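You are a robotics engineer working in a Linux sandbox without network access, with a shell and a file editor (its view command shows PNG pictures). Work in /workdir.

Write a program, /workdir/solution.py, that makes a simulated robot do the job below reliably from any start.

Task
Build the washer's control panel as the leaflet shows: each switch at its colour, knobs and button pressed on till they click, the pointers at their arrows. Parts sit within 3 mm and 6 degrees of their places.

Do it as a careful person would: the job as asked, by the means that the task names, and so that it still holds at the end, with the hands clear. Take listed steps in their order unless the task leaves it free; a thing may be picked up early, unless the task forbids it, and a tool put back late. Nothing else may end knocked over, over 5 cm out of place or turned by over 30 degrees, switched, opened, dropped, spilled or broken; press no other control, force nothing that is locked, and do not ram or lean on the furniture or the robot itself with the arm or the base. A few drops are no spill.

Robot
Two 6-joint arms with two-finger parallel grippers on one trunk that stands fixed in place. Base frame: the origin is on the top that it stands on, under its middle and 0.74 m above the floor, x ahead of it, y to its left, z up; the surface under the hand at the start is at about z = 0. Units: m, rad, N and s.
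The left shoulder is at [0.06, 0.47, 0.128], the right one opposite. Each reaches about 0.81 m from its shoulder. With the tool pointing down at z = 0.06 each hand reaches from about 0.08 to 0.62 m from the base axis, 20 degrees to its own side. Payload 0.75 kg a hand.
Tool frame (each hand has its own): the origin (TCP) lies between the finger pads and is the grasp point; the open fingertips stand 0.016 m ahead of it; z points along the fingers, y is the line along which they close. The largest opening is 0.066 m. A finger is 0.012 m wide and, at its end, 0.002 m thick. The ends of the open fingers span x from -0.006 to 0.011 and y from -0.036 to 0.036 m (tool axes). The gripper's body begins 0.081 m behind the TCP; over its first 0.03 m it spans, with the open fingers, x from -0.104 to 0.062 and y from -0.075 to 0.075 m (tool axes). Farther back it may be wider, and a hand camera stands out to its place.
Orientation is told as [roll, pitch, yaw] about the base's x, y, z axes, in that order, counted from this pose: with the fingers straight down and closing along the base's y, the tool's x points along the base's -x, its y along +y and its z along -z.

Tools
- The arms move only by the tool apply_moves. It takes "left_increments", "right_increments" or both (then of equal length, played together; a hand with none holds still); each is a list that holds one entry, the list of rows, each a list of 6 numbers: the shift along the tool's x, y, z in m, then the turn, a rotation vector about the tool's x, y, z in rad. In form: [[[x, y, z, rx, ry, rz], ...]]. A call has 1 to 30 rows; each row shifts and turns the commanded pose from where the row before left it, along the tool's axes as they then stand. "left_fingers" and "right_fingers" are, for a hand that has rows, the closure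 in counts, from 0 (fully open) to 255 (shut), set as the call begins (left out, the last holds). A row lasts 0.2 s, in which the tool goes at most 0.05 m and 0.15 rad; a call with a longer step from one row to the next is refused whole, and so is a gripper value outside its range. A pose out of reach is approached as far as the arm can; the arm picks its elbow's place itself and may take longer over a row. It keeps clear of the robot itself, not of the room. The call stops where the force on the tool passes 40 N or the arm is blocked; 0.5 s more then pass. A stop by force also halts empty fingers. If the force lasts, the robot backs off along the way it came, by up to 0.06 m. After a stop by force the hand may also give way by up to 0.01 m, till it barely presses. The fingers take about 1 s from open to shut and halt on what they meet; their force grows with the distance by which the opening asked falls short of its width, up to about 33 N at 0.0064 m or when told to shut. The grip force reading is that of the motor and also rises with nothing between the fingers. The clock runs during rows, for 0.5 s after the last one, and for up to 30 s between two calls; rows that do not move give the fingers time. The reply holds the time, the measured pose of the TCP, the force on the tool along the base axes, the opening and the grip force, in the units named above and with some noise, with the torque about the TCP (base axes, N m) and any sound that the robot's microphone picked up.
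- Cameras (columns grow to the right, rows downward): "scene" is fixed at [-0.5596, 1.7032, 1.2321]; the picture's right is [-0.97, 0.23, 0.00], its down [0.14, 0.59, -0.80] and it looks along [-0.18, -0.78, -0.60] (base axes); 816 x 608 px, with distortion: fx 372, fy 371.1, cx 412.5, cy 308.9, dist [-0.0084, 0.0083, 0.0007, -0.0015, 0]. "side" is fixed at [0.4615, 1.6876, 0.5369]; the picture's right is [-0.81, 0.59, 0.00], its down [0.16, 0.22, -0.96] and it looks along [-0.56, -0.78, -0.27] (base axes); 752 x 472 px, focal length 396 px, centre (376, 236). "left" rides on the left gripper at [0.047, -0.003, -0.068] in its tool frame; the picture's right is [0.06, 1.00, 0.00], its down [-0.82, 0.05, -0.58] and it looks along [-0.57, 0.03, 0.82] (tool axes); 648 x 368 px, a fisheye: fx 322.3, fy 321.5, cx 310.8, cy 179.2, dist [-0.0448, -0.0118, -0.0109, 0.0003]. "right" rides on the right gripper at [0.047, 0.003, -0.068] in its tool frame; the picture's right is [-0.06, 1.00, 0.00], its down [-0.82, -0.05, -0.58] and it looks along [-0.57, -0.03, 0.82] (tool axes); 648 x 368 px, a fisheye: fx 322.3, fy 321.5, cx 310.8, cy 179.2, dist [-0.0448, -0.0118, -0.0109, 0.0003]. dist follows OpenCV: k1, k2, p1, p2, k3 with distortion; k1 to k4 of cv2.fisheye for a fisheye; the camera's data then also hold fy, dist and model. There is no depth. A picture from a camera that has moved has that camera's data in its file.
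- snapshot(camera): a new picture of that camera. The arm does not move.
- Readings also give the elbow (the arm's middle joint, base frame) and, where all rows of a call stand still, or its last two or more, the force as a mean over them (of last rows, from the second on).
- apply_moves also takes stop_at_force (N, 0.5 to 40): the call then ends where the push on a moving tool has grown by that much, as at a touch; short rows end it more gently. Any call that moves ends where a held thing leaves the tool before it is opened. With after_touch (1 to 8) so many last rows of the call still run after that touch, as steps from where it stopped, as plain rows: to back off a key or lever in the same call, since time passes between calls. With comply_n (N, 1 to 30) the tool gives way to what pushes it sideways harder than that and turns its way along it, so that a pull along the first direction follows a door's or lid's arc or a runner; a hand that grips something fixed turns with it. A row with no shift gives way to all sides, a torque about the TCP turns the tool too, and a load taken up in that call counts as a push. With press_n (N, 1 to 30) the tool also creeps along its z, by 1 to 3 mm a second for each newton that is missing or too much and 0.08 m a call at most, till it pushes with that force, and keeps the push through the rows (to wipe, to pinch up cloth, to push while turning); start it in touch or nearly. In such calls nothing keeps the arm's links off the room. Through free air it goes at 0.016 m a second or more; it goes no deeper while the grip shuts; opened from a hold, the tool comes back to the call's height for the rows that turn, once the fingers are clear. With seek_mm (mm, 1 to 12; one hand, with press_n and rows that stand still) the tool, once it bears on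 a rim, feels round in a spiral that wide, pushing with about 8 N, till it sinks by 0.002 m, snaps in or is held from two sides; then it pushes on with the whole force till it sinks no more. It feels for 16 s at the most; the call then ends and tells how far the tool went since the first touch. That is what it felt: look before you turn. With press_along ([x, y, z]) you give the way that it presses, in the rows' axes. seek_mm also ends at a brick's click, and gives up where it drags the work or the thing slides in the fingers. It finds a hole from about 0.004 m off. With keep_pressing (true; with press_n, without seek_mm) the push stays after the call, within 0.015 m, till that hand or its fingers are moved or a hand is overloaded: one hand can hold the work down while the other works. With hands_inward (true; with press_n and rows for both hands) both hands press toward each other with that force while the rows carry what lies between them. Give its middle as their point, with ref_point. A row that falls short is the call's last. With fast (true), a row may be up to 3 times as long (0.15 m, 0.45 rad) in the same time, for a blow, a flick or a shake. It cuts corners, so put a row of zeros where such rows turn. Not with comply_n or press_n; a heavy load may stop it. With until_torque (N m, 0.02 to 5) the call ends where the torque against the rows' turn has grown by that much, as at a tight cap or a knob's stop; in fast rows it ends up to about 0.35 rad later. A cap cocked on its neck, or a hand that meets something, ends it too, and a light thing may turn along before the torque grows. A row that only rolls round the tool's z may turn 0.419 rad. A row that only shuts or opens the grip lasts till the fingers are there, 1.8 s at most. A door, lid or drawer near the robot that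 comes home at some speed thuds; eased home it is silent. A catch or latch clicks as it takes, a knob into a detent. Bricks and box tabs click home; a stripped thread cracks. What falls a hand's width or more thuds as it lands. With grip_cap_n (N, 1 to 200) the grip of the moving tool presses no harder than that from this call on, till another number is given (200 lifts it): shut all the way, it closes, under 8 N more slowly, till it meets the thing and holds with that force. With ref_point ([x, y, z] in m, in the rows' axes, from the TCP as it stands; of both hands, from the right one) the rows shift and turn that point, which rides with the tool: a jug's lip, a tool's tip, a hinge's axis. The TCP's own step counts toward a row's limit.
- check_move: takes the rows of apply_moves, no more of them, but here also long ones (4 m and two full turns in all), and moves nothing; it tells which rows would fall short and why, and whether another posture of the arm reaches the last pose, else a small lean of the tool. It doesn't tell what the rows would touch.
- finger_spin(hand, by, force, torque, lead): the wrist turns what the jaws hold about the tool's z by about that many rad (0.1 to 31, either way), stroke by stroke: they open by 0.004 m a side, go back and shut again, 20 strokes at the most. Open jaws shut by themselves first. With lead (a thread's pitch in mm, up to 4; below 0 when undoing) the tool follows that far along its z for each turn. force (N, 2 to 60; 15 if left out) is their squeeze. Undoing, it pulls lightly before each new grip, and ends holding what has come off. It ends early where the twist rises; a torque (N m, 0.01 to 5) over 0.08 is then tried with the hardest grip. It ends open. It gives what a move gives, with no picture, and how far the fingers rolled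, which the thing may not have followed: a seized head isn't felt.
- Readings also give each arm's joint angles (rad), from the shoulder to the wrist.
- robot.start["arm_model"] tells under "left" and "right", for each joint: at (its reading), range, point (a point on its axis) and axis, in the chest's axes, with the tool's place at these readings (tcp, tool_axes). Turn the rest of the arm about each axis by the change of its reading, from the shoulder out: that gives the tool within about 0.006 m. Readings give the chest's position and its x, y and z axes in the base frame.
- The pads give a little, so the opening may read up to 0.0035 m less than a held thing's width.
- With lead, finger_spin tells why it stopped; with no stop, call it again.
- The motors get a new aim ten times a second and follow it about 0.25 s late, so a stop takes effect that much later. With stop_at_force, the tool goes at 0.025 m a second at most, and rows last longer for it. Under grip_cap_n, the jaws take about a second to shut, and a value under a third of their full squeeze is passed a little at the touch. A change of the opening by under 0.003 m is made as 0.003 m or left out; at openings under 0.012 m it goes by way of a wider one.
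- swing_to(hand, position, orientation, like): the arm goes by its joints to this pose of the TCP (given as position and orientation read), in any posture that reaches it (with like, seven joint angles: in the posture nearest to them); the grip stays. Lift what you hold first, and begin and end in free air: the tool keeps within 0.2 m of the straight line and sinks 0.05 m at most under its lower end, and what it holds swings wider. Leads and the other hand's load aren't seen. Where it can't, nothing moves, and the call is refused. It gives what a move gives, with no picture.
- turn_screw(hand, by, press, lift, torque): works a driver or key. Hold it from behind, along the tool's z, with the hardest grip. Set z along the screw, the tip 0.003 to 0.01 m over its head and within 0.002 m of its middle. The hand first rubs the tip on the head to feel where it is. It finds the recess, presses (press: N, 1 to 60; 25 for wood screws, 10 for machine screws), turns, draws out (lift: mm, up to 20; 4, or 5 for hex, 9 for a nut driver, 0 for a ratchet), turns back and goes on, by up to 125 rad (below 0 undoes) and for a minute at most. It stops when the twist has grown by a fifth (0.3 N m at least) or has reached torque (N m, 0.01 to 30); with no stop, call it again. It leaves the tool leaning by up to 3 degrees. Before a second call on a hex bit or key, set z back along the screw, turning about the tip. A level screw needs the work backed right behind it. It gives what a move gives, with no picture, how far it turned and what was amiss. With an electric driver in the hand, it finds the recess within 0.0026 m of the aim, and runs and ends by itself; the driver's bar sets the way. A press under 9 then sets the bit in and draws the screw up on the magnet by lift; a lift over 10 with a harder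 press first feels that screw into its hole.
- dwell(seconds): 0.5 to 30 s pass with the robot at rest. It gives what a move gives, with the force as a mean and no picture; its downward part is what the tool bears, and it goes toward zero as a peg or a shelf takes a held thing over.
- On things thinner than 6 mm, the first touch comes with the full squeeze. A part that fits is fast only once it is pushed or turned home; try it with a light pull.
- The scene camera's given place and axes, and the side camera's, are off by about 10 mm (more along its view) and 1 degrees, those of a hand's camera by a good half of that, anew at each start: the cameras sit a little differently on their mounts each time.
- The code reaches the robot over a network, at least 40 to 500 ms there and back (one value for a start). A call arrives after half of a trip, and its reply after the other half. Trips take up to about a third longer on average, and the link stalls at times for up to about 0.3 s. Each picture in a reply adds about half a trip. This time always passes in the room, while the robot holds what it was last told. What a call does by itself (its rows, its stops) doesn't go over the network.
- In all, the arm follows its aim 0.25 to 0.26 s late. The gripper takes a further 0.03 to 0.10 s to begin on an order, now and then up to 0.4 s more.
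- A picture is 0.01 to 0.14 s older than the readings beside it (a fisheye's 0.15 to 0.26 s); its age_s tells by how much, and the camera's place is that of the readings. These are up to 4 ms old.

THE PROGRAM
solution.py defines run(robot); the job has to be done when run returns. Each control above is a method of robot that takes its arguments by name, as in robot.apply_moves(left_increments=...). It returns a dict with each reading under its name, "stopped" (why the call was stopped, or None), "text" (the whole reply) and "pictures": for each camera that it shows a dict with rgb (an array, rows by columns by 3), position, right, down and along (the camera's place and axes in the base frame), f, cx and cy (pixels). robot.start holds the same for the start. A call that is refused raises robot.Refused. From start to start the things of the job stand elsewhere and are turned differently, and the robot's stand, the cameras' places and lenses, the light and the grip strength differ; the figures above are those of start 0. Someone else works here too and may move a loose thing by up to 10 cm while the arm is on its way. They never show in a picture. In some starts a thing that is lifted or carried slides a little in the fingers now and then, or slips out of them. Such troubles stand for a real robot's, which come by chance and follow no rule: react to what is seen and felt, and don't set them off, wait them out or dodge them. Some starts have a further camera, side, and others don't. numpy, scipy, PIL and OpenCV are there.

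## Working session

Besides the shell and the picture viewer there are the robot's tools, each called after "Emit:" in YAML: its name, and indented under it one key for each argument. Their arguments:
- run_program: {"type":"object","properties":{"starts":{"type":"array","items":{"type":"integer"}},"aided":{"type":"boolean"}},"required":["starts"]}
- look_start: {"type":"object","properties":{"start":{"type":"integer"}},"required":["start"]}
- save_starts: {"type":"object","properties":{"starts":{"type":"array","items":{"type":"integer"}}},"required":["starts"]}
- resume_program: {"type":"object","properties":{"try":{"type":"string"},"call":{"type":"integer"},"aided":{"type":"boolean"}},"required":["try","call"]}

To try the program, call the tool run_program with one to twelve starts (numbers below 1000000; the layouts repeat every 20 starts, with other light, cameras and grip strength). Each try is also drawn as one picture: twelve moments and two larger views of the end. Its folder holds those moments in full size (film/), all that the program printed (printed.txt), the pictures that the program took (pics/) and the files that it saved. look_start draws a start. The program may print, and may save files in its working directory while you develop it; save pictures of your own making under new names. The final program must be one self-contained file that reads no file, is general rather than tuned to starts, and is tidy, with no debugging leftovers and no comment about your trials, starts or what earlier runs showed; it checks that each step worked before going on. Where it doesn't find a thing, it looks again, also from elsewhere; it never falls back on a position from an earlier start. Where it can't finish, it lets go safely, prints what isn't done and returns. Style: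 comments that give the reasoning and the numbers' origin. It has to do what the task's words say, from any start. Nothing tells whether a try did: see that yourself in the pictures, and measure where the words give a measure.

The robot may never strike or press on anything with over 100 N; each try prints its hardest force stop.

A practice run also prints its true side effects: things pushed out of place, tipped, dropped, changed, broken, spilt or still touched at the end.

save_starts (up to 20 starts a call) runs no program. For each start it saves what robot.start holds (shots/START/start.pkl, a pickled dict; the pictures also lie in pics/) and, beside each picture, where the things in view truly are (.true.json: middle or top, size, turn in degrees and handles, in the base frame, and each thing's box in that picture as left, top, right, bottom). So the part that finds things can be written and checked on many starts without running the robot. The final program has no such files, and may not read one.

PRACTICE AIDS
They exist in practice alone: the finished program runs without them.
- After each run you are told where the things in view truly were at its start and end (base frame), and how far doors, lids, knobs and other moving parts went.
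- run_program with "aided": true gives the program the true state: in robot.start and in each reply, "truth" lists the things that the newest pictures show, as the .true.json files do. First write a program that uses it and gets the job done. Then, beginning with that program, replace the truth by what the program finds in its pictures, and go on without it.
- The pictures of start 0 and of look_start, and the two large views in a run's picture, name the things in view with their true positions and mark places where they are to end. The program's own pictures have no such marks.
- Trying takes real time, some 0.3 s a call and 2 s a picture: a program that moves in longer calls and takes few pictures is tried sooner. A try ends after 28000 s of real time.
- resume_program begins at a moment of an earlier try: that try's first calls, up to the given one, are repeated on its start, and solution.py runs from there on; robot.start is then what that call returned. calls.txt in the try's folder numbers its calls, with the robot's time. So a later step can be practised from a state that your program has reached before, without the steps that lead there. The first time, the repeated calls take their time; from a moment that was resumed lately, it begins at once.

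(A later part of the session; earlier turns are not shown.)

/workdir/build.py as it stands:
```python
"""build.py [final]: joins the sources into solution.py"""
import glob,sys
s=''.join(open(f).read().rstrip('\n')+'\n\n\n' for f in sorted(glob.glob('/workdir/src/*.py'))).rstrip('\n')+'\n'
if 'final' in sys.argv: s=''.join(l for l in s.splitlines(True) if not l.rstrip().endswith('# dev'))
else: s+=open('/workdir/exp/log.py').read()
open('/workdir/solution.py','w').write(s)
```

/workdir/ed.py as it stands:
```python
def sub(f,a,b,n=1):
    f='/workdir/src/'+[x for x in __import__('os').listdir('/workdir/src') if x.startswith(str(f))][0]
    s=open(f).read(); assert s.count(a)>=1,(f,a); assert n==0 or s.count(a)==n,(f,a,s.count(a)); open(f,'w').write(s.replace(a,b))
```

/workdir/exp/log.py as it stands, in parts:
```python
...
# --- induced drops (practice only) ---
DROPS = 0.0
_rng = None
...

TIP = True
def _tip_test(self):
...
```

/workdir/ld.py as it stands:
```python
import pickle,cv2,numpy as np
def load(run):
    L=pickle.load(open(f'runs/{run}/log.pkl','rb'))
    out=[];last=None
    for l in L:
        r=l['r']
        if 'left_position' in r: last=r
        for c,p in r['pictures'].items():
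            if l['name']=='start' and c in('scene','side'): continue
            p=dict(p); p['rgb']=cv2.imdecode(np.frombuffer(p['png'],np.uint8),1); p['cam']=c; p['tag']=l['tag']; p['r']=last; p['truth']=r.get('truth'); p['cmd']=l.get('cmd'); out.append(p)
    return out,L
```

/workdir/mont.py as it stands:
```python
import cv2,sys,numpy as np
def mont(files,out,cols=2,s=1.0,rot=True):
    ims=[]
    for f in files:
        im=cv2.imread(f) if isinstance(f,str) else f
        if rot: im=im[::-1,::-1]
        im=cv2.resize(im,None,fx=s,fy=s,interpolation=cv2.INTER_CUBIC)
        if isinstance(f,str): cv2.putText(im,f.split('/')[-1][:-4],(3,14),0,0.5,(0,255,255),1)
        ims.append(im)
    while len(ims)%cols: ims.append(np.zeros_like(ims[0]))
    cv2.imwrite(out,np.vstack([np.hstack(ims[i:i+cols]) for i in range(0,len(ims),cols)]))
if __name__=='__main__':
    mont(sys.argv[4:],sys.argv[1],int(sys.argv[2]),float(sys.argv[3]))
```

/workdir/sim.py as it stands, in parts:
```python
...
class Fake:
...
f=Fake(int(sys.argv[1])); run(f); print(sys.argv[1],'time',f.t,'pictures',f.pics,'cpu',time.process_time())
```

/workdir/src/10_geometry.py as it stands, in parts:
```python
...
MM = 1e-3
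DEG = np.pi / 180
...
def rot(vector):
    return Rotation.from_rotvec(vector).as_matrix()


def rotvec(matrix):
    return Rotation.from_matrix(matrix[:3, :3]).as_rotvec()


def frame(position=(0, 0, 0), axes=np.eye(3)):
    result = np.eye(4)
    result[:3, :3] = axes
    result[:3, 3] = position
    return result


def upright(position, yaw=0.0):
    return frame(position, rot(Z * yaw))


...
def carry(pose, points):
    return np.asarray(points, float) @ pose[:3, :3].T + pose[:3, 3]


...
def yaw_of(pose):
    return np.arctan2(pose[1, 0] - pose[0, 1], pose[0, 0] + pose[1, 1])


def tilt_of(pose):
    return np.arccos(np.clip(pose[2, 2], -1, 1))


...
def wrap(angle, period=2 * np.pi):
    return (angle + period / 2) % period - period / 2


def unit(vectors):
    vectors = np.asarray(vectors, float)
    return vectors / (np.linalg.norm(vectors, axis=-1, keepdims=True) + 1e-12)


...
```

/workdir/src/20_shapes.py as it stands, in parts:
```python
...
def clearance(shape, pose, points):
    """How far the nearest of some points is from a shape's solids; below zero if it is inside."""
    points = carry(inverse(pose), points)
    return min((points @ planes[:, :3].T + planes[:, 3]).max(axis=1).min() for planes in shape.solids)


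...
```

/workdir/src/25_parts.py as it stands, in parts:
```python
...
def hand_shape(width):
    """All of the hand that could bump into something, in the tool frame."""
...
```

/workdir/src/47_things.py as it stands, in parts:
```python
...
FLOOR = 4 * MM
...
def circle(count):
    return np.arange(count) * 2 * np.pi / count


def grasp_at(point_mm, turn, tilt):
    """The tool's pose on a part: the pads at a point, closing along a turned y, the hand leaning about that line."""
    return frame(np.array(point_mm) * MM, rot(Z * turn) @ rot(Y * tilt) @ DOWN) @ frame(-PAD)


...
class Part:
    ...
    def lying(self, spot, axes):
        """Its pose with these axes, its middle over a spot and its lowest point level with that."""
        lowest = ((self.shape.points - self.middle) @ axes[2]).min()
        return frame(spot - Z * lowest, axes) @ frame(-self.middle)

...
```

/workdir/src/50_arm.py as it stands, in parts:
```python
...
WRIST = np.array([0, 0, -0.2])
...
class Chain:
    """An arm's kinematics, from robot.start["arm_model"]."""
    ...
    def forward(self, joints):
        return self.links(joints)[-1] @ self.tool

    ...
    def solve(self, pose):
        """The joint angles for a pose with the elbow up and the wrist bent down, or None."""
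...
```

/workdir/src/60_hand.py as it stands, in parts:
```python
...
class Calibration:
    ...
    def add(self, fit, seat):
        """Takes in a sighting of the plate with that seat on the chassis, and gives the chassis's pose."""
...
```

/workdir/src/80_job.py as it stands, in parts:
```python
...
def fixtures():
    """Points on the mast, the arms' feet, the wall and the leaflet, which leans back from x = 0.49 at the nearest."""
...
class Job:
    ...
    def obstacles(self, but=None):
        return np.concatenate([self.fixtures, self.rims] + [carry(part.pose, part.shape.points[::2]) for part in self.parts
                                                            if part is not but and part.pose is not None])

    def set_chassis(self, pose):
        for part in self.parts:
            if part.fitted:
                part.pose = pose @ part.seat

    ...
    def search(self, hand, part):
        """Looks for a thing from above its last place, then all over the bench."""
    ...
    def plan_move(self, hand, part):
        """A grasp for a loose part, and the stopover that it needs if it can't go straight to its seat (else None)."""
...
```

```bash
cd /workdir && cat lib.py | head -30; cat > c3.py <<'EOF'
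from lib import *
import re,types
out=pickle.load(open('runs/011_start141/probe.pkl','rb'))
L=pickle.load(open('runs/011_start141/log.pkl','rb')); start=L[0]['r']
chest = frame(start["chest position"], rot(rotvec(np.transpose(start["chest axes"]))))
ch={s:Chain(start['arm_model'][s],chest) for s in ('left','right')}
np.set_printoptions(precision=0,suppress=True,linewidth=200)
print(ch['left'].points*1e3, ch['left'].limits/DEG)
rows=[]
for side,n,P,t in out:
    m=re.search(r'\(row (\d+): the arm would meet.*short by ([\d.]+) m',t)
    if not m or P is None: continue
    k=int(m[1])-1
    if k<4: print('early',side,n,k); continue
    p=P[k]; c=ch[side]; away=unit((P[k-1]-P[k])[:3,3])
    q=frame(away*max(float(m[2])-0.003,0))@p
    j=c.solve(q)
    if j is None: continue
    centre=c.shoulder*[1,1,0] if n%4 else np.zeros(3)
    rows.append((side,n%4==0,q,j,centre))
pickle.dump(rows,open('c3.pkl','wb'))
for mast in (0,1):
    print('mast',mast)
    R=[r for r in rows if r[1]==mast]
    for side,_,q,j,c in sorted(R,key=lambda r:(round(r[2][2,3],2),r[2][:3,2]@unit((r[2][:3,3]-r[4])*[1,1,0])))[::3 if not mast else 2]:
        aw=unit((q[:3,3]-c)*[1,1,0]); w=carry(q,WRIST)
        print(side[0],'z%4d r%4d'%(q[2,3]*1e3,np.linalg.norm((q[:3,3]-c)[:2])*1e3),'lean out %4d'%(np.arcsin(q[:3,2]@aw)/DEG),'x out %4d'%(np.arccos(np.clip(q[:3,0]@aw,-1,1))/DEG),'wrist r %4d'%(np.linalg.norm((w-c)[:2])*1e3),'stretch %d'%(np.linalg.norm(w-ch[side].shoulder)*1e3),j/DEG)
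EOF
python3 c3.py
```

```text
import glob,pickle,json,sys,time
for f in sorted(glob.glob('/workdir/src/*.py')): exec(compile(open(f).read(),f,'exec'))
from ld import load
from mont import mont
np.set_printoptions(precision=2,suppress=True,linewidth=190)
def camT(p): return frame(p['position'],Rotation.from_matrix(np.array([p['right'],p['down'],p['along']]).T).as_matrix())
def toolT(r,h): return frame(r[h+'_position'],Rotation.from_euler('xyz',r[h+'_orientation']).as_matrix()@np.diag([-1.,1,-1]))
def truthT(t): return upright([t['centre'][0],t['centre'][1],t['foot_top_z'][0]],t['yaw']*DEG)
def tw(t): return np.r_[t[:3]/MM,t[3:]/DEG]
def draw(image,items,s=2,gamma=0.8,crop=None):
    im=cv2.resize((255*(np.clip(image.rgb,0,255)/255)**gamma).astype(np.uint8)[...,::-1],None,fx=s,fy=s,interpolation=cv2.INTER_CUBIC)
    for it in items:
        shape,pose=it[:2]; o=Outline(image,shape,pose,it[2] if len(it)>2 else ())
        if not len(o.points): continue
        off,tr=o.search(2)
        for p,t,d in zip(o.pixels,tr,off):
            cv2.circle(im,tuple((((p+0.5)*s-0.5)*16).round().astype(int)),12,(0,255,0) if t>0 and abs(d)<1 else (255,0,255),-1,cv2.LINE_AA,4)
    if crop is not None: im=im[int(crop[1]*s):int(crop[3]*s),int(crop[0]*s):int(crop[2]*s)]
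    return im
def rect(image,Tco,xr,yr,z,res):
    xs=np.arange(xr[0],xr[1],res); ys=np.arange(yr[1],yr[0],-res); A,B=np.meshgrid(xs,ys)
    uv=image.lens.pixels(carry(Tco,np.stack([A,B,np.full_like(A,z)],-1))).astype(np.float32)
    return np.clip(cv2.remap(image.rgb,uv[...,0],uv[...,1],cv2.INTER_CUBIC),0,255).astype(np.uint8)[...,::-1]
from geo import grid
def wood(rgb):
    a=rgb[::3,::3].reshape(-1,3).astype(float); a=a[a.sum(1)>150]; ch=(a[:,0]-a[:,2])/a.sum(1)
    return np.median(a[ch>np.percentile(ch,50)],0)
def bal(rgb): return np.array([1.12,1,0.81])*140/wood(rgb)
def fingers0(w):
    s=Shape()
[[ 60. 470.  80.]
 [ 60. 470. 128.]
 [155. 346. 391.]
 [277. 188. 407.]
 [338. 109. 416.]
 [337. 110. 311.]] [[-175.  175.]
 [-104.   70.]
 [   2.  178.]
 [-175.  175.]
 [-105.  126.]
 [-175.  175.]]
early left 214 2
early right 167 2
mast 0
r z  20 r 124 lean out  -39 x out  138 wrist r  252 stretch 256 [ 40.   5. 141.   4.  74.   3.]
r z  20 r 137 lean out  -31 x out   51 wrist r  253 stretch 257 [ -38.    5.  141.   12.   73. -169.]
r z  20 r 136 lean out  -20 x out   41 wrist r  212 stretch 224 [  6.  -7. 148. -10.  63. 165.]
l z  20 r 152 lean out  -17 x out  129 wrist r  220 stretch 232 [ 43.  -6. 146.  14.  62.  21.]
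l z  20 r 155 lean out  -15 x out  108 wrist r  239 stretch 243 [  9.   3. 144. -24.  69. -20.]
r z  20 r 154 lean out  -13 x out   59 wrist r  213 stretch 226 [ 67.  -7. 147. -17.  61. 154.]
l z  20 r 163 lean out   -9 x out  100 wrist r  232 stretch 236 [-30.   2. 145.  29.  67.  24.]
l z  20 r 166 lean out   -4 x out  103 wrist r  190 stretch 207 [106. -13. 151. -18.  53. -46.]
l z  20 r 160 lean out   -1 x out   85 wrist r  175 stretch 194 [  57.  -16.  154.   20.   51. -128.]
l z  20 r 178 lean out    0 x out   68 wrist r  178 stretch 201 [ 31. -17. 152.   0.  45. 111.]
l z  20 r 160 lean out    0 x out  150 wrist r  160 stretch 185 [ 16. -21. 156.  -0.  46. -29.]
l z  20 r 167 lean out    0 x out  118 wrist r  167 stretch 191 [ 80. -20. 154.  -0.  45. -61.]
r z  20 r 158 lean out    0 x out  154 wrist r  158 stretch 183 [ 11. -22. 156.  -0.  46. -26.]
r z  20 r 172 lean out    0 x out   46 wrist r  172 stretch 195 [ -30.  -19.  154.   -0.   45. -134.]
r z  20 r 173 lean out    0 x out  115 wrist r  173 stretch 196 [ 60. -18. 153.  -0.  45. -65.]
l z  20 r 176 lean out    1 x out   88 wrist r  214 stretch 219 [ -1.  -0. 149.  37.  63.  29.]
r z  20 r 187 lean out    4 x out   85 wrist r  215 stretch 220 [128.  -0. 149. -40.  61. -31.]
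r z  20 r 194 lean out   11 x out   76 wrist r  197 stretch 202 [-13.  -3. 152.  46.  57.  35.]
r z  20 r 192 lean out   13 x out   73 wrist r  188 stretch 193 [ 98.  -4. 154. -48.  56. -36.]
r z  20 r 194 lean out   16 x out  155 wrist r  140 stretch 163 [ 33. -24. 160.  14.  29. -36.]
r z  20 r 188 lean out   17 x out   51 wrist r  144 stretch 161 [112. -21. 160. -40.  39. -78.]
l z  20 r 213 lean out   19 x out   66 wrist r  182 stretch 188 [ 48.  -5. 155. -56.  51. -40.]
r z  30 r 122 lean out  -35 x out   45 wrist r  245 stretch 252 [  73.    2.  142.    8.   75. -173.]
r z  30 r 137 lean out  -28 x out   54 wrist r  249 stretch 255 [  57.    2.  141.   14.   75. -167.]
r z  30 r 123 lean out  -24 x out  154 wrist r  208 stretch 224 [ 62. -10. 148.   1.  67.   1.]
r z  30 r 127 lean out  -23 x out   32 wrist r  208 stretch 224 [  -4.  -10.  148.    6.   67. -170.]
r z  30 r 144 lean out  -17 x out  130 wrist r  213 stretch 229 [ 83.  -9. 147. -13.  65. -21.]
r z  30 r 156 lean out  -15 x out  124 wrist r  220 stretch 235 [-50.  -8. 146.  15.  64.  24.]
r z  30 r 144 lean out  -14 x out  146 wrist r  198 stretch 218 [ -5. -14. 149.   7.  61.  17.]
r z  30 r 148 lean out  -13 x out  120 wrist r  208 stretch 224 [ 77. -10. 148. -16.  64. -26.]
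r z  30 r 167 lean out  -11 x out   65 wrist r  220 stretch 235 [  34.   -8.  146.   19.   62. -149.]
r z  30 r 167 lean out   -8 x out   59 wrist r  205 stretch 225 [  42.  -12.  148.   14.   58. -145.]
l z  30 r 170 lean out   -5 x out   78 wrist r  206 stretch 223 [ -38.  -10.  148.   23.   60. -141.]
l z  30 r 167 lean out   -3 x out   81 wrist r  200 stretch 216 [  -9.  -11.  149.   24.   59. -140.]
l z  30 r 173 lean out   -2 x out   98 wrist r  192 stretch 213 [ 10. -15. 150.  19.  54.  51.]
l z  30 r 175 lean out   -1 x out   85 wrist r  189 stretch 211 [ -47.  -15.  150.   20.   53. -125.]
l z  30 r 163 lean out    0 x out  144 wrist r  163 stretch 193 [ 31. -23. 154.   0.  49.  36.]
l z  30 r 170 lean out    0 x out  132 wrist r  170 stretch 199 [ 23. -21. 153.   0.  48.  48.]
l z  30 r 153 lean out    0 x out  146 wrist r  153 stretch 184 [ 68. -25. 156.  -0.  49. -33.]
l z  30 r 179 lean out    0 x out  122 wrist r  179 stretch 206 [ 36. -19. 151.   0.  48.  58.]
l z  30 r 163 lean out    0 x out   36 wrist r  163 stretch 193 [  68.  -23.  154.   -0.   49. -144.]
r z  30 r 179 lean out    0 x out   65 wrist r  179 stretch 206 [  32.  -19.  151.   -0.   48. -114.]
r z  30 r 166 lean out    0 x out  121 wrist r  166 stretch 195 [ 87. -22. 154.   0.  49.  58.]
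r z  30 r 153 lean out    0 x out  153 wrist r  153 stretch 184 [ 38. -25. 156.  -0.  49. -27.]
r z  30 r 143 lean out    0 x out   26 wrist r  143 stretch 176 [ 58. -28. 157.   0.  50. 153.]
r z  30 r 150 lean out    0 x out   27 wrist r  150 stretch 182 [ -39.  -26.  156.   -0.   50. -152.]
l z  30 r 163 lean out    0 x out   88 wrist r  183 stretch 201 [ 49. -15. 152.  27.  57.  46.]
l z  30 r 172 lean out    3 x out  102 wrist r  169 stretch 193 [   1.  -20.  154.   22.   50. -112.]
r z  30 r 183 lean out    5 x out   70 wrist r  172 stretch 195 [-44. -19. 154.  23.  47.  76.]
r z  30 r 171 lean out    8 x out   71 wrist r  162 stretch 182 [ 55. -19. 156.  32.  51.  59.]
l z  30 r 183 lean out   10 x out  128 wrist r  152 stretch 179 [ 39. -24. 157. -23.  42.  83.]
l z  30 r 184 lean out   13 x out   60 wrist r  156 stretch 177 [-31. -20. 157.  36.  46.  70.]
l z  30 r 177 lean out   13 x out   38 wrist r  134 stretch 163 [  48.  -28.  160.  -21.   39. -115.]
r z  30 r 176 lean out   16 x out  159 wrist r  120 stretch 152 [ 81. -32. 162.  -9.  34.  25.]
l z  30 r 205 lean out   22 x out  116 wrist r  167 stretch 176 [ -40.  -11.  157.   55.   51. -136.]
r z  30 r 213 lean out   23 x out  118 wrist r  166 stretch 175 [   1.  -11.  158.   58.   49. -134.]
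l z  60 r 121 lean out  -37 x out  136 wrist r  246 stretch 261 [ 71.  -4. 140.  -6.  83.  -7.]
l z  60 r 137 lean out  -22 x out  144 wrist r  217 stretch 245 [ 18. -14. 144.   7.  74.  13.]
r z  60 r 131 lean out  -16 x out  154 wrist r  188 stretch 225 [ 90. -21. 148.  -4.  70. -11.]
r z  60 r 135 lean out  -13 x out  141 wrist r  187 stretch 223 [ 75. -21. 148.   7.  69.  21.]
r z  60 r 152 lean out  -11 x out  115 wrist r  207 stretch 236 [ 74. -16. 145. -17.  71. -32.]
r z  60 r 145 lean out   -9 x out  121 wrist r  184 stretch 221 [ 80. -22. 148. -12.  67. -36.]
l z  60 r 161 lean out   -7 x out   74 wrist r  203 stretch 232 [ 62. -16. 146. -20.  68. 141.]
l z  60 r 160 lean out    0 x out  107 wrist r  160 stretch 208 [ 89. -29. 151.   0.  58.  72.]
l z  60 r 162 lean out    0 x out   88 wrist r  162 stretch 209 [ -7. -28. 151.  -0.  58. -92.]
l z  60 r 171 lean out    0 x out   73 wrist r  171 stretch 216 [-30. -26. 149.   0.  57. 107.]
l z  60 r 167 lean out    0 x out   70 wrist r  167 stretch 213 [  36.  -27.  150.   -0.   57. -109.]
r z  60 r 151 lean out    0 x out   33 wrist r  151 stretch 201 [-36. -31. 152.   0.  59. 147.]
r z  60 r 124 lean out    0 x out  176 wrist r  124 stretch 181 [  9. -38. 156.  -0.  62.   3.]
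r z  60 r 175 lean out    5 x out   78 wrist r  177 stretch 210 [ 26. -22. 151.  28.  61.  59.]
l z  60 r 166 lean out   10 x out  128 wrist r  136 stretch 184 [ 17. -34. 156. -20.  53.  80.]
r z  60 r 166 lean out   13 x out  138 wrist r  126 stretch 176 [ -6. -37. 157. -18.  51.  65.]
l z  60 r 166 lean out   18 x out  132 wrist r  118 stretch 163 [120. -37. 160. -30.  53.  88.]
l z  60 r 158 lean out   21 x out  143 wrist r   93 stretch 146 [-23. -45. 163.  26.  50. -68.]
r z  60 r 227 lean out   31 x out   51 wrist r  143 stretch 167 [ 91. -24. 159. -59.  43. -69.]
r z 105 r  97 lean out  -29 x out  125 wrist r  212 stretch 249 [ 82. -17. 143. -11.  93. -14.]
r z 105 r 118 lean out  -24 x out   60 wrist r  224 stretch 259 [  51.  -15.  141.   15.   92. -161.]
l z 105 r  90 lean out  -21 x out  141 wrist r  169 stretch 231 [ 21. -30. 146.  -7.  88. -14.]
r z 105 r 104 lean out  -15 x out  124 wrist r  171 stretch 233 [-21. -30. 146.  12.  86.  25.]
r z 105 r 105 lean out  -12 x out  104 wrist r  192 stretch 232 [ -2. -21. 146.  20.  91.  25.]
r z 105 r 142 lean out  -10 x out   67 wrist r  194 stretch 250 [ -2. -25. 142. -17.  82. 143.]
l z 105 r 101 lean out   -9 x out   69 wrist r  155 stretch 221 [ -5. -34. 148. -15.  86. 146.]
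l z 105 r 103 lean out   -5 x out   77 wrist r  148 stretch 216 [ 42. -36. 149. -17.  85. 141.]
l z 105 r 121 lean out    0 x out  139 wrist r  121 stretch 214 [ 81. -44. 150.  -0.  75. -41.]
l z 105 r 110 lean out    0 x out  111 wrist r  110 stretch 208 [ 78. -47. 151.  -0.  77. -69.]
r z 105 r  80 lean out    0 x out  159 wrist r   80 stretch 194 [ -6. -56. 154.   0.  82.  21.]
l z 105 r 141 lean out    0 x out   90 wrist r  191 stretch 231 [  51.  -22.  146.   29.   85. -142.]
l z 105 r 106 lean out    6 x out   75 wrist r  115 stretch 196 [ -5. -44. 153.  22.  84.  57.]
l z 105 r 114 lean out   10 x out   52 wrist r   89 stretch 190 [ 42. -53. 155. -17.  76. -96.]
r z 105 r 113 lean out   16 x out  156 wrist r   60 stretch 178 [-22. -63. 157.  -9.  71.  34.]
r z 105 r 127 lean out   17 x out   49 wrist r   90 stretch 182 [ 19. -52. 156. -26.  76. -88.]
l z 105 r 141 lean out   37 x out  136 wrist r   47 stretch 138 [ 11. -66. 165.  41.  79. -91.]
r z 160 r  61 lean out  -21 x out  116 wrist r  171 stretch 252 [110. -32. 142. -12. 109. -17.]
l z 160 r  51 lean out   -6 x out   66 wrist r   92 stretch 241 [ 87. -54. 144.  -9. 104. 148.]
l z 160 r  60 lean out   -3 x out  102 wrist r   93 stretch 242 [ 79. -54. 144. -11. 103. -41.]
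l z 160 r  54 lean out    0 x out  101 wrist r   54 stretch 238 [ 71. -63. 145.   0.  98.  79.]
r z 160 r  55 lean out    0 x out   78 wrist r   55 stretch 238 [ 13. -63. 145.   0.  98. 101.]
l z 160 r  65 lean out    0 x out   88 wrist r   86 stretch 239 [ 14. -55. 145.  13. 102.  51.]
r z 160 r  79 lean out    3 x out   76 wrist r   87 stretch 239 [115. -55. 145. -15.  98. -64.]
l z 160 r  78 lean out    6 x out  113 wrist r   76 stretch 236 [122. -58. 145. -16.  98. 108.]
l z 160 r  87 lean out   11 x out  114 wrist r   89 stretch 231 [119. -55. 146. -22. 100. 118.]
l z 160 r  71 lean out   14 x out   33 wrist r   35 stretch 226 [ 12. -69. 147.  17.  99.  99.]
l z 160 r  91 lean out   20 x out   41 wrist r   52 stretch 219 [ 44. -65. 149. -25.  99. -84.]
mast 1
r z  20 r  83 lean out  -26 x out  122 wrist r  196 stretch 506 [74. 41. 78. 30. 89. 44.]
l z  20 r  78 lean out  -13 x out  140 wrist r  130 stretch 418 [ 82.  22. 104.  21.  56.  79.]
l z  20 r 101 lean out   -2 x out   92 wrist r  168 stretch 338 [ 83.  16. 123.  76.   4. 100.]
l z  20 r  74 lean out    0 x out  158 wrist r   74 stretch 480 [ 88.  31.  86.   0.  63. 109.]
r z  20 r 118 lean out    0 x out   13 wrist r  118 stretch 423 [ 84.  21. 103.  -0.  56. -80.]
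r z  20 r 114 lean out    6 x out  110 wrist r  108 stretch 505 [ 85.  36.  78.  -3.  82. 170.]
r z  20 r 111 lean out   16 x out  157 wrist r   57 stretch 425 [ 99.  23. 102.  -5.  72. 165.]
r z  20 r 105 lean out   19 x out  135 wrist r   65 stretch 418 [100.  23. 104. -26.  64. 123.]
l z  20 r 129 lean out   34 x out  132 wrist r   60 stretch 429 [102.  28. 101. -35.  76. 136.]
l z  30 r  71 lean out  -33 x out   48 wrist r  193 stretch 446 [  73.   30.   96.   41.   71. -124.]
r z  30 r  81 lean out  -19 x out  136 wrist r  158 stretch 488 [78. 33. 84. 22. 77. 52.]
r z  30 r  73 lean out  -16 x out   21 wrist r  131 stretch 408 [ 83.  19. 106.  19.  47. -67.]
r z  30 r  68 lean out  -15 x out  148 wrist r  124 stretch 391 [ 86.  16. 111.  14.  40. 138.]
l z  30 r  84 lean out  -12 x out  133 wrist r  133 stretch 439 [ 81.  24.  98.  18.  49. 117.]
r z  30 r  98 lean out   -6 x out  103 wrist r  145 stretch 382 [ 83.  16. 113.  12.  27. 158.]
l z  30 r 101 lean out    0 x out  108 wrist r  101 stretch 453 [85. 25. 94.  0. 61. 30.]
l z  30 r  79 lean out    0 x out  147 wrist r   79 stretch 466 [ 88.  27.  90.   0.  62. 130.]
l z  30 r  83 lean out    0 x out   38 wrist r   83 stretch 405 [ 95.  17. 107.   0.  56.  23.]
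l z  30 r  78 lean out    0 x out  165 wrist r   78 stretch 409 [ 95.  18. 106.   0.  56. 152.]
r z  30 r  80 lean out    0 x out  147 wrist r   80 stretch 426 [ 90.  20. 102.   0.  58. 101.]
r z  30 r  96 lean out    0 x out   52 wrist r   96 stretch 408 [ 90.  17. 106.  -0.  56. -93.]
l z  30 r 101 lean out    1 x out   91 wrist r  160 stretch 353 [112.  16. 120. -52.  55. 122.]
r z  30 r 104 lean out    7 x out   65 wrist r   95 stretch 527 [ 87.  39.  70.  -7.  86. -24.]
r z  30 r 112 lean out    9 x out   78 wrist r  146 stretch 522 [ 81.  43.  72.  11. 104.  15.]
r z  30 r 103 lean out   15 x out  153 wrist r   53 stretch 463 [ 91.  28.  91. -19.  55.  74.]
l z  30 r 124 lean out   19 x out   66 wrist r  123 stretch 364 [104.  18. 117. -51.  55. -59.]
l z  30 r 137 lean out   25 x out   58 wrist r  107 stretch 540 [ 87.  46.  65. -15. 106. -22.]
l z  30 r 198 lean out   38 x out   42 wrist r   82 stretch 500 [ 88.  38.  80. -38.  79. -58.]
r z  60 r  61 lean out  -37 x out   44 wrist r  187 stretch 406 [  74.   19.  107.   48.   60. -112.]
r z  60 r  80 lean out  -13 x out   58 wrist r  146 stretch 380 [ 84.  11. 113.  16.  33. -33.]
l z  60 r  68 lean out    0 x out   41 wrist r   68 stretch 494 [  89.   28.   82.   -0.   70. -138.]
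l z  60 r  96 lean out    0 x out   22 wrist r   96 stretch 449 [ 86.  20.  95.  -0.  64. -91.]
l z  60 r  92 lean out   10 x out   55 wrist r   74 stretch 505 [ 89.  32.  78.  -4.  87. -14.]
l z  60 r  92 lean out   11 x out   49 wrist r   68 stretch 436 [102.  19.  99. -13.  74. -43.]
l z  60 r 118 lean out   28 x out   55 wrist r   88 stretch 404 [103.  19. 108. -45.  65. -62.]
r z 105 r  61 lean out    0 x out   61 wrist r   61 stretch 485 [ 90.  21.  85.  -0.  74. -11.]
r z 105 r  70 lean out   16 x out  160 wrist r   16 stretch 506 [ 95.  26.  78. -14.  85. 124.]
l z 105 r  70 lean out   20 x out  140 wrist r   44 stretch 538 [ 95.  35.  66. -13. 101. 147.]
l z 160 r  57 lean out   -8 x out   71 wrist r  118 stretch 419 [102.   3. 104. -21.  58.  56.]
l z 160 r  50 lean out   16 x out  160 wrist r   11 stretch 528 [ 98.  25.  70.  -4. 102. 165.]
```

```bash
cd /workdir && cat > c4.py <<'EOF'
from lib import *
rows=pickle.load(open('c3.pkl','rb'))
np.set_printoptions(precision=0,suppress=True,linewidth=200)
fx=fixtures()
for mast in (0,1):
    R=[r for r in rows if r[1]==mast]
    low=np.array([r[2][2,3]<0.07 for r in R])
    for d in (0.06,0.08,0.09,0.1,0.12,0.14):
        D=np.array([np.linalg.norm((carry(q,-d*Z)-c)[:2]) for _,_,q,j,c in R])*1e3
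        print(mast,d,np.percentile(D[low],[0,10,50,90,97,100]),np.percentile(D[~low],[0,10,50,90,97,100]))
    G=np.array([clearance(hand_shape(0.066),q,fx) for _,_,q,j,c in R])*1e3
    print('clear',np.percentile(G,[0,10,50,90,97,100]))
EOF
python3 c4.py; grep -n "def hand_shape" -A22 src/25_parts.py; grep -n "def clearance" -A12 src/*.py
```

```text
0 0.06 [125. 147. 167. 182. 200. 227.] [ 26.  59. 101. 134. 151. 168.]
0 0.08 [125. 149. 169. 185. 196. 219.] [ 17.  58. 101. 140. 154. 177.]
0 0.09 [125. 150. 169. 187. 194. 215.] [ 13.  57. 100. 144. 158. 181.]
0 0.1 [123. 149. 171. 190. 196. 211.] [  9.  57.  99. 145. 161. 186.]
0 0.12 [117. 147. 172. 196. 204. 211.] [  0.  56.  99. 150. 168. 196.]
0 0.14 [110. 144. 173. 201. 215. 223.] [  8.  55.  99. 158. 176. 206.]
clear [-24. -17.   7.  26.  32.  40.]
1 0.06 [ 65.  79.  97. 113. 121. 162.] [34. 50. 61. 78. 85. 88.]
1 0.08 [ 65.  79.  99. 117. 125. 152.] [ 28.  44.  58.  79.  94. 100.]
1 0.09 [ 65.  77.  98. 118. 131. 148.] [ 25.  42.  56.  82.  99. 106.]
1 0.1 [ 65.  76. 100. 121. 137. 144.] [ 23.  40.  54.  86. 104. 112.]
1 0.12 [ 65.  72. 101. 126. 137. 149.] [ 17.  35.  51.  93. 115. 124.]
1 0.14 [ 61.  68. 102. 133. 150. 160.] [ 13.  29.  50. 100. 125. 136.]
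clear [-24. -24. -19.  -2.   7.  13.]
112:def hand_shape(width):
113-    """All of the hand that could bump into something, in the tool frame."""
114-    shape = fingers_shape(width)
115-    shape.block((-104, -75, -111), (62, 75, -81))
116-    shape.block((-125, -75, -160), (75, 75, -111))
117-    # The camera's housing, taken as 40 mm across.
118-    shape.block((30, -24, -90), (66, 24, -56))
119-    return shape
120-
121-
src/20_shapes.py:120:def clearance(shape, pose, points):
src/20_shapes.py-121-    """How far the nearest of some points is from a shape's solids; below zero if it is inside."""
src/20_shapes.py-122-    points = carry(inverse(pose), points)
src/20_shapes.py-123-    return min((points @ planes[:, :3].T + planes[:, 3]).max(axis=1).min() for planes in shape.solids)
src/20_shapes.py-124-
src/20_shapes.py-125-
src/20_shapes.py-126-def hidden(eye, points, solids, grow):
src/20_shapes.py-127-    """Which points a convex solid, grown by so much, hides from the eye (all in one frame)."""
src/20_shapes.py-128-    result = np.zeros(len(points), bool)
src/20_shapes.py-129-    rays = points - eye
src/20_shapes.py-130-    for planes in solids:
src/20_shapes.py-131-        start = planes[:, :3] @ eye + planes[:, 3] - grow
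src/20_shapes.py-132-        rate = rays @ planes[:, :3].T
```

```bash
cd /workdir && cat > c4.py <<'EOF'
from lib import *
rows=pickle.load(open('c3.pkl','rb'))
np.set_printoptions(precision=0,suppress=True,linewidth=200)
R=[r for r in rows if r[1]==0]
z=np.array([r[2][2,3] for r in R])
for d in (0.07,0.08,0.09,0.1):
  for h in (0.08,0.128):
    D=np.array([np.linalg.norm(carry(q,-d*Z)-c-Z*h) for _,_,q,j,c in R])*1e3
    print(d,h,*[np.percentile(D[np.abs(z-zz)<0.006],[0,50,90,100]) for zz in (0.02,0.03,0.06,0.105,0.16)])
EOF
python3 c4.py
```

```text
0.07 0.08 [138. 175. 188. 223.] [137. 169. 183. 222.] [135. 168. 179. 221.] [114. 145. 168. 189.] [145. 162. 165. 168.]
0.07 0.128 [143. 180. 194. 227.] [139. 171. 186. 224.] [125. 162. 173. 219.] [ 80. 121. 149. 175.] [ 98. 120. 126. 133.]
0.08 0.08 [139. 176. 189. 219.] [139. 170. 184. 218.] [139. 172. 183. 216.] [120. 153. 174. 197.] [153. 170. 174. 176.]
0.08 0.128 [141. 179. 194. 222.] [137. 171. 186. 219.] [126. 162. 176. 213.] [ 84. 126. 153. 181.] [106. 128. 133. 141.]
0.09 0.08 [141. 178. 190. 216.] [142. 173. 187. 216.] [141. 176. 189. 212.] [124. 160. 180. 204.] [162. 179. 183. 185.]
0.09 0.128 [139. 178. 194. 217.] [136. 169. 188. 214.] [127. 164. 179. 207.] [ 88. 132. 157. 187.] [114. 136. 141. 149.]
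0.1 0.08 [144. 180. 194. 214.] [145. 176. 193. 213.] [142. 180. 193. 208.] [126. 168. 188. 212.] [171. 189. 192. 193.]
0.1 0.128 [138. 178. 195. 212.] [136. 170. 191. 210.] [125. 166. 182. 201.] [ 92. 139. 164. 194.] [123. 145. 149. 157.]
```

```bash
cd /workdir && grep -n "CAPS\b.*=\|SWITCH_TOP\b.*=\|def switch_half_width" -A2 src/25_parts.py | head -20; python3 - <<'EOF'
from ed import sub
sub(60,'''        joints = wrap(joints - self.offsets)
        low, high = self.chain.limits.T
''','''        joints = wrap(joints - self.offsets)
        low, high = self.chain.limits.T
        # The robot keeps the hand's body about 0.19 m from the arm's own foot, and stops short of a pose nearer in.
        if np.linalg.norm(carry(self.chain.forward(joints), -0.09 * Z) - self.chain.points[0]) < 0.2:
            return False
''')
sub(47,'''def best_of(fits):''','''def grasps_around(point_mm, turns):
    """Grasps from all sides for a part that may lie any way; the shallow ones keep the fingertips off the floor."""
    return [grasp_at(point_mm, turn, tilt) @ frame(-back * MM * Z) for back in (0, 4) for turn in turns for tilt in circle(36)]


def best_of(fits):''')
sub(47,'''[grasp_at((0, 0, 14), turn, tilt) for turn in circle(4) for tilt in circle(36)]''','''grasps_around((0, 0, 12), circle(4))''')
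sub(47,'''[grasp_at((0, 0, 10), turn, tilt) for turn in circle(24) for tilt in circle(36)]''','''grasps_around((0, 0, height / 2), circle(24))''')
sub(80,'''        tilts = np.unique(np.minimum(np.array([0, 15, 35, 100]) * DEG, tilt_of(part.pose)))
        for tilt, spot, yaw in product(tilts, spots[:4], circle(8)):
            hinge = unit(np.cross(part.pose[:3, 2], Z))
            pose = part.lying(spot, rot(Z * yaw) @ rot(hinge * (tilt_of(part.pose) - tilt)) @ part.pose[:3, :3])
''','''        now = tilt_of(part.pose)
        tilts = np.unique(np.minimum(np.array([0, 15, 35, 100]) * DEG, now))
        hinges = [unit(np.cross(part.pose[:3, 2], Z))] if now < 160 * DEG else rot(np.outer(circle(8), Z)) @ part.pose[:3, 0]
        for tilt, spot, hinge, yaw in product(tilts, spots[:4], hinges, circle(8)):
            pose = part.lying(spot, rot(Z * yaw) @ rot(hinge * (now - tilt)) @ part.pose[:3, :3])
''')
EOF
cat sim.py | head -40; ls shots | head -30
```

```text
8:SWITCH_TOP, SHAFT_TOP = 23.2, 43
9-FASCIA_TOP, LIP_Y, LIP_TOP = 3, 39, 20.4
10-# Radius, height and bevel of what goes on the shafts.
11:CAPS = {"small knob": (14.5, 20, 2), "large knob": (18.5, 20, 2), "button": (11, 16, 1.6)}
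12-
13-
14:def switch_half_width(colour):
15-    return 9.8 if colour == "green" else 13.85
16-
--
40:    shape.box((-half, -11.9, 0), (half, 11.9, SWITCH_TOP), colour, count=14)
41-    shape.barrel((0, 0), (4.45, 4.45), (SWITCH_TOP, 29.4), "any", 2)
42:    shape.rim((0, 0), 4.45, SWITCH_TOP, -Z, "any", 14, sharp=False)
43-    shape.barrel((0, 0), (2.95, 2.95), (30, SHAFT_TOP - 2), "any", 8)
44-    shape.rim((0, 0), 2.2, SHAFT_TOP - 0.3, Z, "any", 12, sharp=False)
"""A rough stand-in: soft joints, parts that follow the fingers, and crude rendered pictures. Catches slips of the pen."""
import pickle,sys,json,glob,os
exec(open('/workdir/solution.py').read())
sys.path.insert(0,'/workdir'); import lay
COL=dict(blue=(30,60,150),red=(160,30,30),black=(25,25,25),yellow=(190,160,30),green=(40,120,50))
def faces(lo,hi):
    b=np.array([lo,hi],float)*MM; F=[]
    for a in range(3):
        for i in(0,1):
            q=np.zeros((4,3)); q[:,a]=b[i,a]; q[:,(a+1)%3]=b[[0,1,1,0],(a+1)%3]; q[:,(a+2)%3]=b[[0,0,1,1],(a+2)%3]; F.append((q,np.eye(3)[a]*(2*i-1)))
    return F
def cyl(c,r,z0,z1,r1=None):
    A=np.arange(25)*15*DEG; ring=lambda r,z:np.c_[c[0]+r*np.cos(A),c[1]+r*np.sin(A),np.full(25,z)]*MM
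    a,b=ring(r,z0),ring(r1 or r,z1)
    return [(np.array([a[i],a[i+1],b[i+1],b[i]]),unit([np.cos(A[i]+.13),np.sin(A[i]+.13),1. if r1 else 0])) for i in range(24)]+[(b[:24],Z)]
def flat(P,z): return [(np.c_[np.array(P,float),np.full(len(P),z)]*MM,Z)]
def mesh(n):
    if 'tray' in n: return [(faces((-124,-154,0),(124,154,4)),(150,143,116))]
    if 'switch' in n:
        c=n.split()[0]; h=switch_half_width(c)
        return [(faces((-6.2,11.9,2.5),(6.2,22.3,3.3)),(190,160,50)),(faces((-h,-11.9,0),(h,11.9,23.2)),COL[c]),(cyl((0,0),4.45,23.2,29.4),(120,110,70)),(cyl((0,0),2.9,29.4,43),(170,170,170))]
    if 'chassis' in n:
        M=[(faces((-138,-45.8,0),(138,45.8,7)),(95,98,104))]
        for c,x in SLOTS.items():
            h=switch_half_width(c)+.4; M.append((flat([(x-h,-39.9),(x+h,-39.9),(x+h,-22),(x-h,-22)],7),COL[c]))
            h+=3.4; M+=[(flat([(x-h,-15.7),(x+h,-15.7),(x+h,15.7),(x-h,15.7)],15),(150,150,155)),(flat([(x-h+2.5,-13),(x+h-2.5,-13),(x+h-2.5,13),(x-h+2.5,13)],15),(80,82,88))]
        for s in(-1,1): M+=[(faces((s*132.5-5.2,-39.7,7),(s*132.5+5.2,39.7,34)),(110,114,125)),(cyl((s*132,0),3,34,42),(60,60,60))]
        return M
    if 'fascia' in n:
        M=[(faces((-139.8,-42.2,0),(139.8,41.8,3)),(150,155,170))]
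        for c,x in SLOTS.items():
            M.append((cyl((x,0),5.6,3,3)[-1:],(30,30,30)))
            if c!='green': M.append((flat([(x,20.55),(x+3.05,27.85),(x-3.05,27.85)],3),(30,120,125)))
        return M+[(cyl((s*132,0),3.75,3,3)[-1:],(30,30,30)) for s in(-1,1)]+[(faces((-139.8,36.2,3),(139.8,41.8,20.4)),(150,155,170))]
    r,h,bv=CAPS[[k for k in CAPS if k in n][0]]; col=(30,120,125) if 'button' in n else (125,130,142)
    return [(cyl((0,0),r,0,h-bv)[:-1]+cyl((0,0),r,h-bv,h,r-bv),col)]+([] if 'button' in n else [(flat([(-1.5,1),(1.5,1),(1.5,r-1),(-1.5,r-1)],h+.3),(30,120,125))])
class Fake:
    class Refused(Exception): pass
    def __init__(s,st):
        s.start=pickle.load(open(f'/workdir/shots/{st}/start.pkl','rb')); s.start['truth']=lay.layout(st); s.t=0
0
1
10
11
12
13
14
15
16
17
18
19
2
3
4
5
6
7
8
9
```

```bash
cd /workdir && sed -i 's/^TIP = True/TIP = False/' exp/log.py && python3 build.py && sed -n 40,110p sim.py
```

```text
        s.start=pickle.load(open(f'/workdir/shots/{st}/start.pkl','rb')); s.start['truth']=lay.layout(st); s.t=0
        s.things=[dict(name=t['name'],T=tpose(t),mesh=mesh(t['name']),on=None) for t in s.start['truth'] if any(k in t['name'] for k in('tray','switch','knob','button','chassis','fascia'))]
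        s.r={k:v for k,v in s.start.items() if k!='truth'}; s.arms={h:Hand(s,h) for h in('left','right')}; s.held={}; s.pics=0
        for a in s.arms.values(): a.cmd=a.chain.forward(a.aim)
    def apply_moves(s,**kw):
        out={}
        for h,a in s.arms.items():
            rows=kw.get(h+'_increments',[[]])[0]; assert len(rows)<=30; s.t+=.2*len(rows)+.4
            if rows:
                a.width=OPENING*(1-kw[h+'_fingers']/255)
                if h in s.held and a.width>s.held[h][2]:
                    t=s.held.pop(h)[0]
                    if 'chassis' not in t['name']: t['on']=inverse(s.chassis()['T'])@t['T']
                if h not in s.held and a.width<.001:
                    for t in s.things:
                        n=t['name']; p=carry(inverse(t['T'])@a.tool,PAD)
                        w=.0104 if 'chassis' in n and abs(abs(p[0])-.1325)<.006 else .0058 if 'fascia' in n and abs(p[1]-.039)<.006 and p[2]<.02 and abs(p[0])<.1 else None
                        if np.hypot(*p[:2])<.005 and p[2]<.024 and 'tray' not in n and 'chassis' not in n and 'fascia' not in n: w=.0234 if 'switch' in n else 2*MM*CAPS[[k for k in CAPS if k in n][0]][0]
                        if w: s.held[h]=(t,inverse(a.tool)@t['T'],w); t['on']=None
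                if h in s.held: a.width=s.held[h][2]-.0005
            for r in rows:
                assert np.linalg.norm(r[:3])<=0.05 and np.linalg.norm(r[3:])<=0.15,r
                a.cmd=nudged(a.cmd,np.array(r)); q=a.chain.refine(a.cmd,a.joints)
                if q is None or np.any(q<a.chain.limits[:,0]) or np.any(q>a.chain.limits[:,1]): note('OUT OF REACH',h,q); continue
                b,f=a.leads(a.joints)*1.1; a.joints=np.clip(a.joints,q-f,q-b)
                if h in s.held:
                    t,g,w=s.held[h]; T=a.tool@g; n=t['name']; c=s.chassis()['T']; p=(inverse(c)@T)[:3,3]
                    if 'chassis' in n: T=upright(T[:3,3]*[1,1,0],yaw_of(T))
                    else:
                        z=.007 if 'switch' in n else .034 if 'fascia' in n else .038
                        if abs(p[0])<.13 and abs(p[1])<.02 and p[2]<z:
                            if p[2]<z-.006 and z>.035: out['heard']='snap'
                            a.joints=a.chain.refine(raised(a.tool,z-p[2]),a.joints); T=a.tool@g
                    t['T']=T
            T=a.tool
            s.r[h+'_position']=T[:3,3]; s.r[h+'_orientation']=Rotation.from_matrix(T[:3,:3]@DOWN).as_euler('xyz'); s.r[h+'_joint angles']=np.insert(a.joints,2,0); s.r[h+'_gripper_width']=a.width
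        for t in s.things:
            if t['on'] is not None: t['T']=s.chassis()['T']@t['on']
        return {**s.r,'pictures':{},'stopped':None,'time_s':s.t,**out}
    def chassis(s): return [t for t in s.things if 'chassis' in t['name']][0]
    def snapshot(s,camera):
        a=s.arms[camera]; p=dict(s.start['pictures'][camera]); L=Lens(p); C=a.cam_tool@inverse(a.tool); im=np.zeros((368,648,3),np.uint8); im[:]=(157,140,113); s.pics+=1
        def poly(P,col):
            P=np.concatenate([np.linspace(u,v,2+int(np.linalg.norm(u-v)/.006))[:-1] for u,v in zip(P,np.roll(P,-1,0))])
            if P[:,2].max()>0.02: cv2.fillPoly(im,[(L.pixels(P)*16).round().astype(np.int32)],tuple(map(float,col)),cv2.LINE_AA,4)
        for t in sorted(s.things,key=lambda t:-1 if 'tray' in t['name'] else t['T'][2,3]):
            T=C@t['T']
            for F,col in t['mesh']:
                for q,n in F:
                    q=carry(T,q)
                    if (T[:3,:3]@n)@q[0]<0: poly(q,np.array(col)*(0.75+0.25*(t['T'][:3,:3]@n)@[.4,.25,1]))
        for sd in(-1,1): poly(carry(a.cam_tool,np.array([(x-.7,sd*(a.width/MM/2+y),z) for x,y,z in((-1,-.26,16),(9.26,-.26,16),(9.26,2.25,16),(16.4,16.85,-19),(10,40,-45),(-25,40,-55),(-25,6.4,-55),(-18.3,4.63,-34))])*MM),(15,15,15))
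        p['rgb']=im
        truth=[dict(name=t['name'],centre=(t['T']@frame([0,.0052 if 'switch' in t['name'] else 0,.0105 if 'fascia' in t['name'] else 0]))[:3,3].tolist(),yaw=yaw_of(t['T'])/DEG,tilt=0,foot_top_z=[t['T'][2,3],0]) for t in s.things]
        return dict(text='',pictures={camera:p},truth=truth,stopped=None)
os.makedirs('/tmp/sim'+sys.argv[1],exist_ok=True); os.chdir('/tmp/sim'+sys.argv[1])
f=Fake(int(sys.argv[1])); run(f); print(sys.argv[1],'time',f.t,'pictures',f.pics,'cpu',time.process_time())
```

```bash
cd /workdir && cat > c5.py <<'EOF'
"""planning test for parts lying any way"""
import sys
src=open('/workdir/sim.py').read().split("os.makedirs('/tmp/sim'")[0]
exec(src)
import time,collections
def note(*a): pass
def note_move(*a): pass
rng=np.random.default_rng(int(sys.argv[1]))
res=collections.defaultdict(list)
for it in range(int(sys.argv[2])):
    st=int(rng.integers(20)); f=Fake(st); job=Job(f)
    used=set()
    for p in job.parts:
        k=next(i for i,t in enumerate(f.things) if p.name in t['name'] and 'tray' not in t['name'] and i not in used); used.add(k); p.pose=f.things[k]['T']
    rims=[]
    for t in f.things:
        if 'tray' in t['name']:
            c=np.array([(1,1),(-1,1),(-1,-1),(1,-1),(1,1)])
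            for out in (-4,0,4):
                for a,b in zip(c,c[1:]): rims.append(carry(t['T'],np.c_[np.linspace(a,b,70)*[123.5+out,153.5+out],np.full(70,14)]*MM))
    job.rims=np.concatenate(rims)
    part=rng.choice(job.switches+job.caps); hand=job.left if part in job.switches else job.right
    job.set_chassis(upright([0.3,0.05*hand.sign,0],90*DEG))
    ways=[0*X,X*90,Y*90,-Y*90,-X*116] if part in job.switches else [0*X,X*90,X*180,X*180]
    way=ways[rng.integers(len(ways))]
    for _ in range(100):
        spot=part.pose[:3,3]*[1,1,0]+np.r_[rng.uniform(-.08,.08,2),FLOOR]
        pose=part.lying(spot,rot(Z*rng.uniform(0,7))@rot(way*DEG)@(rot(Z*rng.uniform(0,7)) if part in job.caps else np.eye(3)))
        if clearance(part.shape,pose,job.obstacles(part))>0.002: break
    part.pose=pose; t0=time.time()
    try:
        g,stop=job.plan_move(hand,part); r='direct' if stop is None else 'stop%d'%round(tilt_of(stop)/DEG)
    except Trouble as e: r='FAIL'; print('fail',st,part.name,way,pose[:3,3]*1e3,yaw_of(pose)/DEG,'gap',clearance(part.shape,pose,job.obstacles(part))*1e3,'r',np.hypot(*(pose[:3,3]-hand.chain.shoulder)[:2])*1e3,flush=True)
    res[(part.name.replace('blue ','').replace('red ','').replace('black ','').replace('yellow ',''),tuple(way))].append((r,round(time.time()-t0)))
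for k in sorted(res): print(k,res[k])
EOF
(timeout 500 python3 c5.py 1 60 > /tmp/a.txt 2>&1 &  timeout 500 python3 c5.py 2 60 > /tmp/b.txt 2>&1; wait); cat /tmp/a.txt /tmp/b.txt | sed 's/np.float64//g'
```

```text
fail 14 red switch [ 0. 90.  0.] [239.4 386.6  17.8] 168.9263900340717 gap 10.594551777176795 r 197.67470009934556
fail 8 button [90.  0.  0.] [ 510.8 -113.3   15. ] 112.02002008676614 gap 8.874127998029724 r 574.8944558839402
('button', ((0.0), (0.0), (0.0))) [('direct', 1)]
('button', ((90.0), (0.0), (0.0))) [('FAIL', 2), ('stop15', 1)]
('button', ((180.0), (0.0), (0.0))) [('stop100', 7), ('stop100', 6)]
('green switch', ((-116.0), (-0.0), (-0.0))) [('stop35', 1)]
('green switch', ((-0.0), (-90.0), (-0.0))) [('stop15', 0), ('stop15', 1)]
('green switch', ((0.0), (90.0), (0.0))) [('stop15', 0), ('stop15', 1)]
('large knob', ((90.0), (0.0), (0.0))) [('stop15', 1)]
('large knob', ((180.0), (0.0), (0.0))) [('stop100', 7), ('stop100', 8), ('stop100', 7), ('stop100', 7), ('stop100', 7), ('stop100', 6)]
('small knob', ((0.0), (0.0), (0.0))) [('direct', 4), ('direct', 3), ('direct', 3)]
('small knob', ((90.0), (0.0), (0.0))) [('stop15', 1), ('stop90', 1), ('stop15', 2), ('stop15', 2), ('stop35', 1), ('stop15', 1)]
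('small knob', ((180.0), (0.0), (0.0))) [('stop100', 8), ('stop100', 8), ('stop100', 11), ('stop100', 6), ('stop100', 8), ('stop100', 7), ('stop100', 6), ('stop100', 8)]
('switch', ((-116.0), (-0.0), (-0.0))) [('stop35', 1), ('stop35', 0)]
('switch', ((-0.0), (-90.0), (-0.0))) [('stop15', 1), ('stop15', 1), ('stop90', 1), ('stop15', 1), ('stop15', 1), ('stop15', 1), ('stop15', 1), ('stop15', 1)]
('switch', ((0.0), (0.0), (0.0))) [('direct', 0), ('direct', 0), ('direct', 0), ('direct', 0), ('direct', 0), ('direct', 0), ('direct', 0)]
('switch', ((0.0), (90.0), (0.0))) [('stop15', 1), ('FAIL', 1), ('stop15', 0), ('stop90', 1), ('stop15', 1), ('stop90', 1), ('stop15', 1), ('stop15', 1), ('stop15', 0)]
('button', ((0.0), (0.0), (0.0))) [('direct', 1)]
('button', ((180.0), (0.0), (0.0))) [('stop100', 20), ('stop100', 11)]
('green switch', ((-116.0), (-0.0), (-0.0))) [('stop35', 1), ('stop35', 2)]
('green switch', ((-0.0), (-90.0), (-0.0))) [('stop90', 1), ('stop15', 1)]
('green switch', ((0.0), (0.0), (0.0))) [('direct', 0), ('direct', 0), ('direct', 0), ('direct', 0)]
('green switch', ((0.0), (90.0), (0.0))) [('stop15', 0), ('stop90', 1), ('stop15', 0), ('stop35', 1)]
('green switch', ((90.0), (0.0), (0.0))) [('stop15', 1)]
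('large knob', ((0.0), (0.0), (0.0))) [('direct', 3), ('direct', 4)]
('large knob', ((180.0), (0.0), (0.0))) [('stop100', 5), ('stop100', 7), ('stop100', 13)]
('small knob', ((0.0), (0.0), (0.0))) [('direct', 4), ('direct', 2), ('direct', 4), ('direct', 2)]
('small knob', ((90.0), (0.0), (0.0))) [('stop35', 1), ('stop15', 1), ('stop15', 2), ('stop15', 2), ('stop35', 2), ('stop15', 1)]
('small knob', ((180.0), (0.0), (0.0))) [('stop100', 8), ('stop100', 7), ('stop100', 9), ('stop100', 7), ('stop100', 4), ('stop100', 10), ('stop100', 6), ('stop100', 5), ('stop100', 12), ('stop100', 6), ('stop100', 6)]
('switch', ((-116.0), (-0.0), (-0.0))) [('stop35', 1)]
('switch', ((-0.0), (-90.0), (-0.0))) [('stop15', 1), ('stop15', 0), ('stop15', 0)]
('switch', ((0.0), (0.0), (0.0))) [('stop0', 1), ('direct', 0), ('direct', 0), ('stop0', 2), ('direct', 0), ('direct', 0), ('direct', 0)]
('switch', ((0.0), (90.0), (0.0))) [('stop15', 1), ('stop15', 1), ('stop15', 1), ('stop15', 1)]
('switch', ((90.0), (0.0), (0.0))) [('stop35', 1), ('stop35', 1), ('stop15', 0)]
```

```bash
cd /workdir && sed -i 's/^DROPS = 0.0/DROPS = 0.3/' exp/log.py && python3 build.py && (timeout 400 python3 sim.py 7 2>&1 | tail -8)
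```

```text
Fitting the blue switch: the left hand was stopped on its way
Fitting the yellow switch: the yellow switch isn't in the fingers
Fitting the button: the right hand was stopped on its way
The panel is built.
7 time 1335.400000000014 pictures 79 cpu 107.591757327
```

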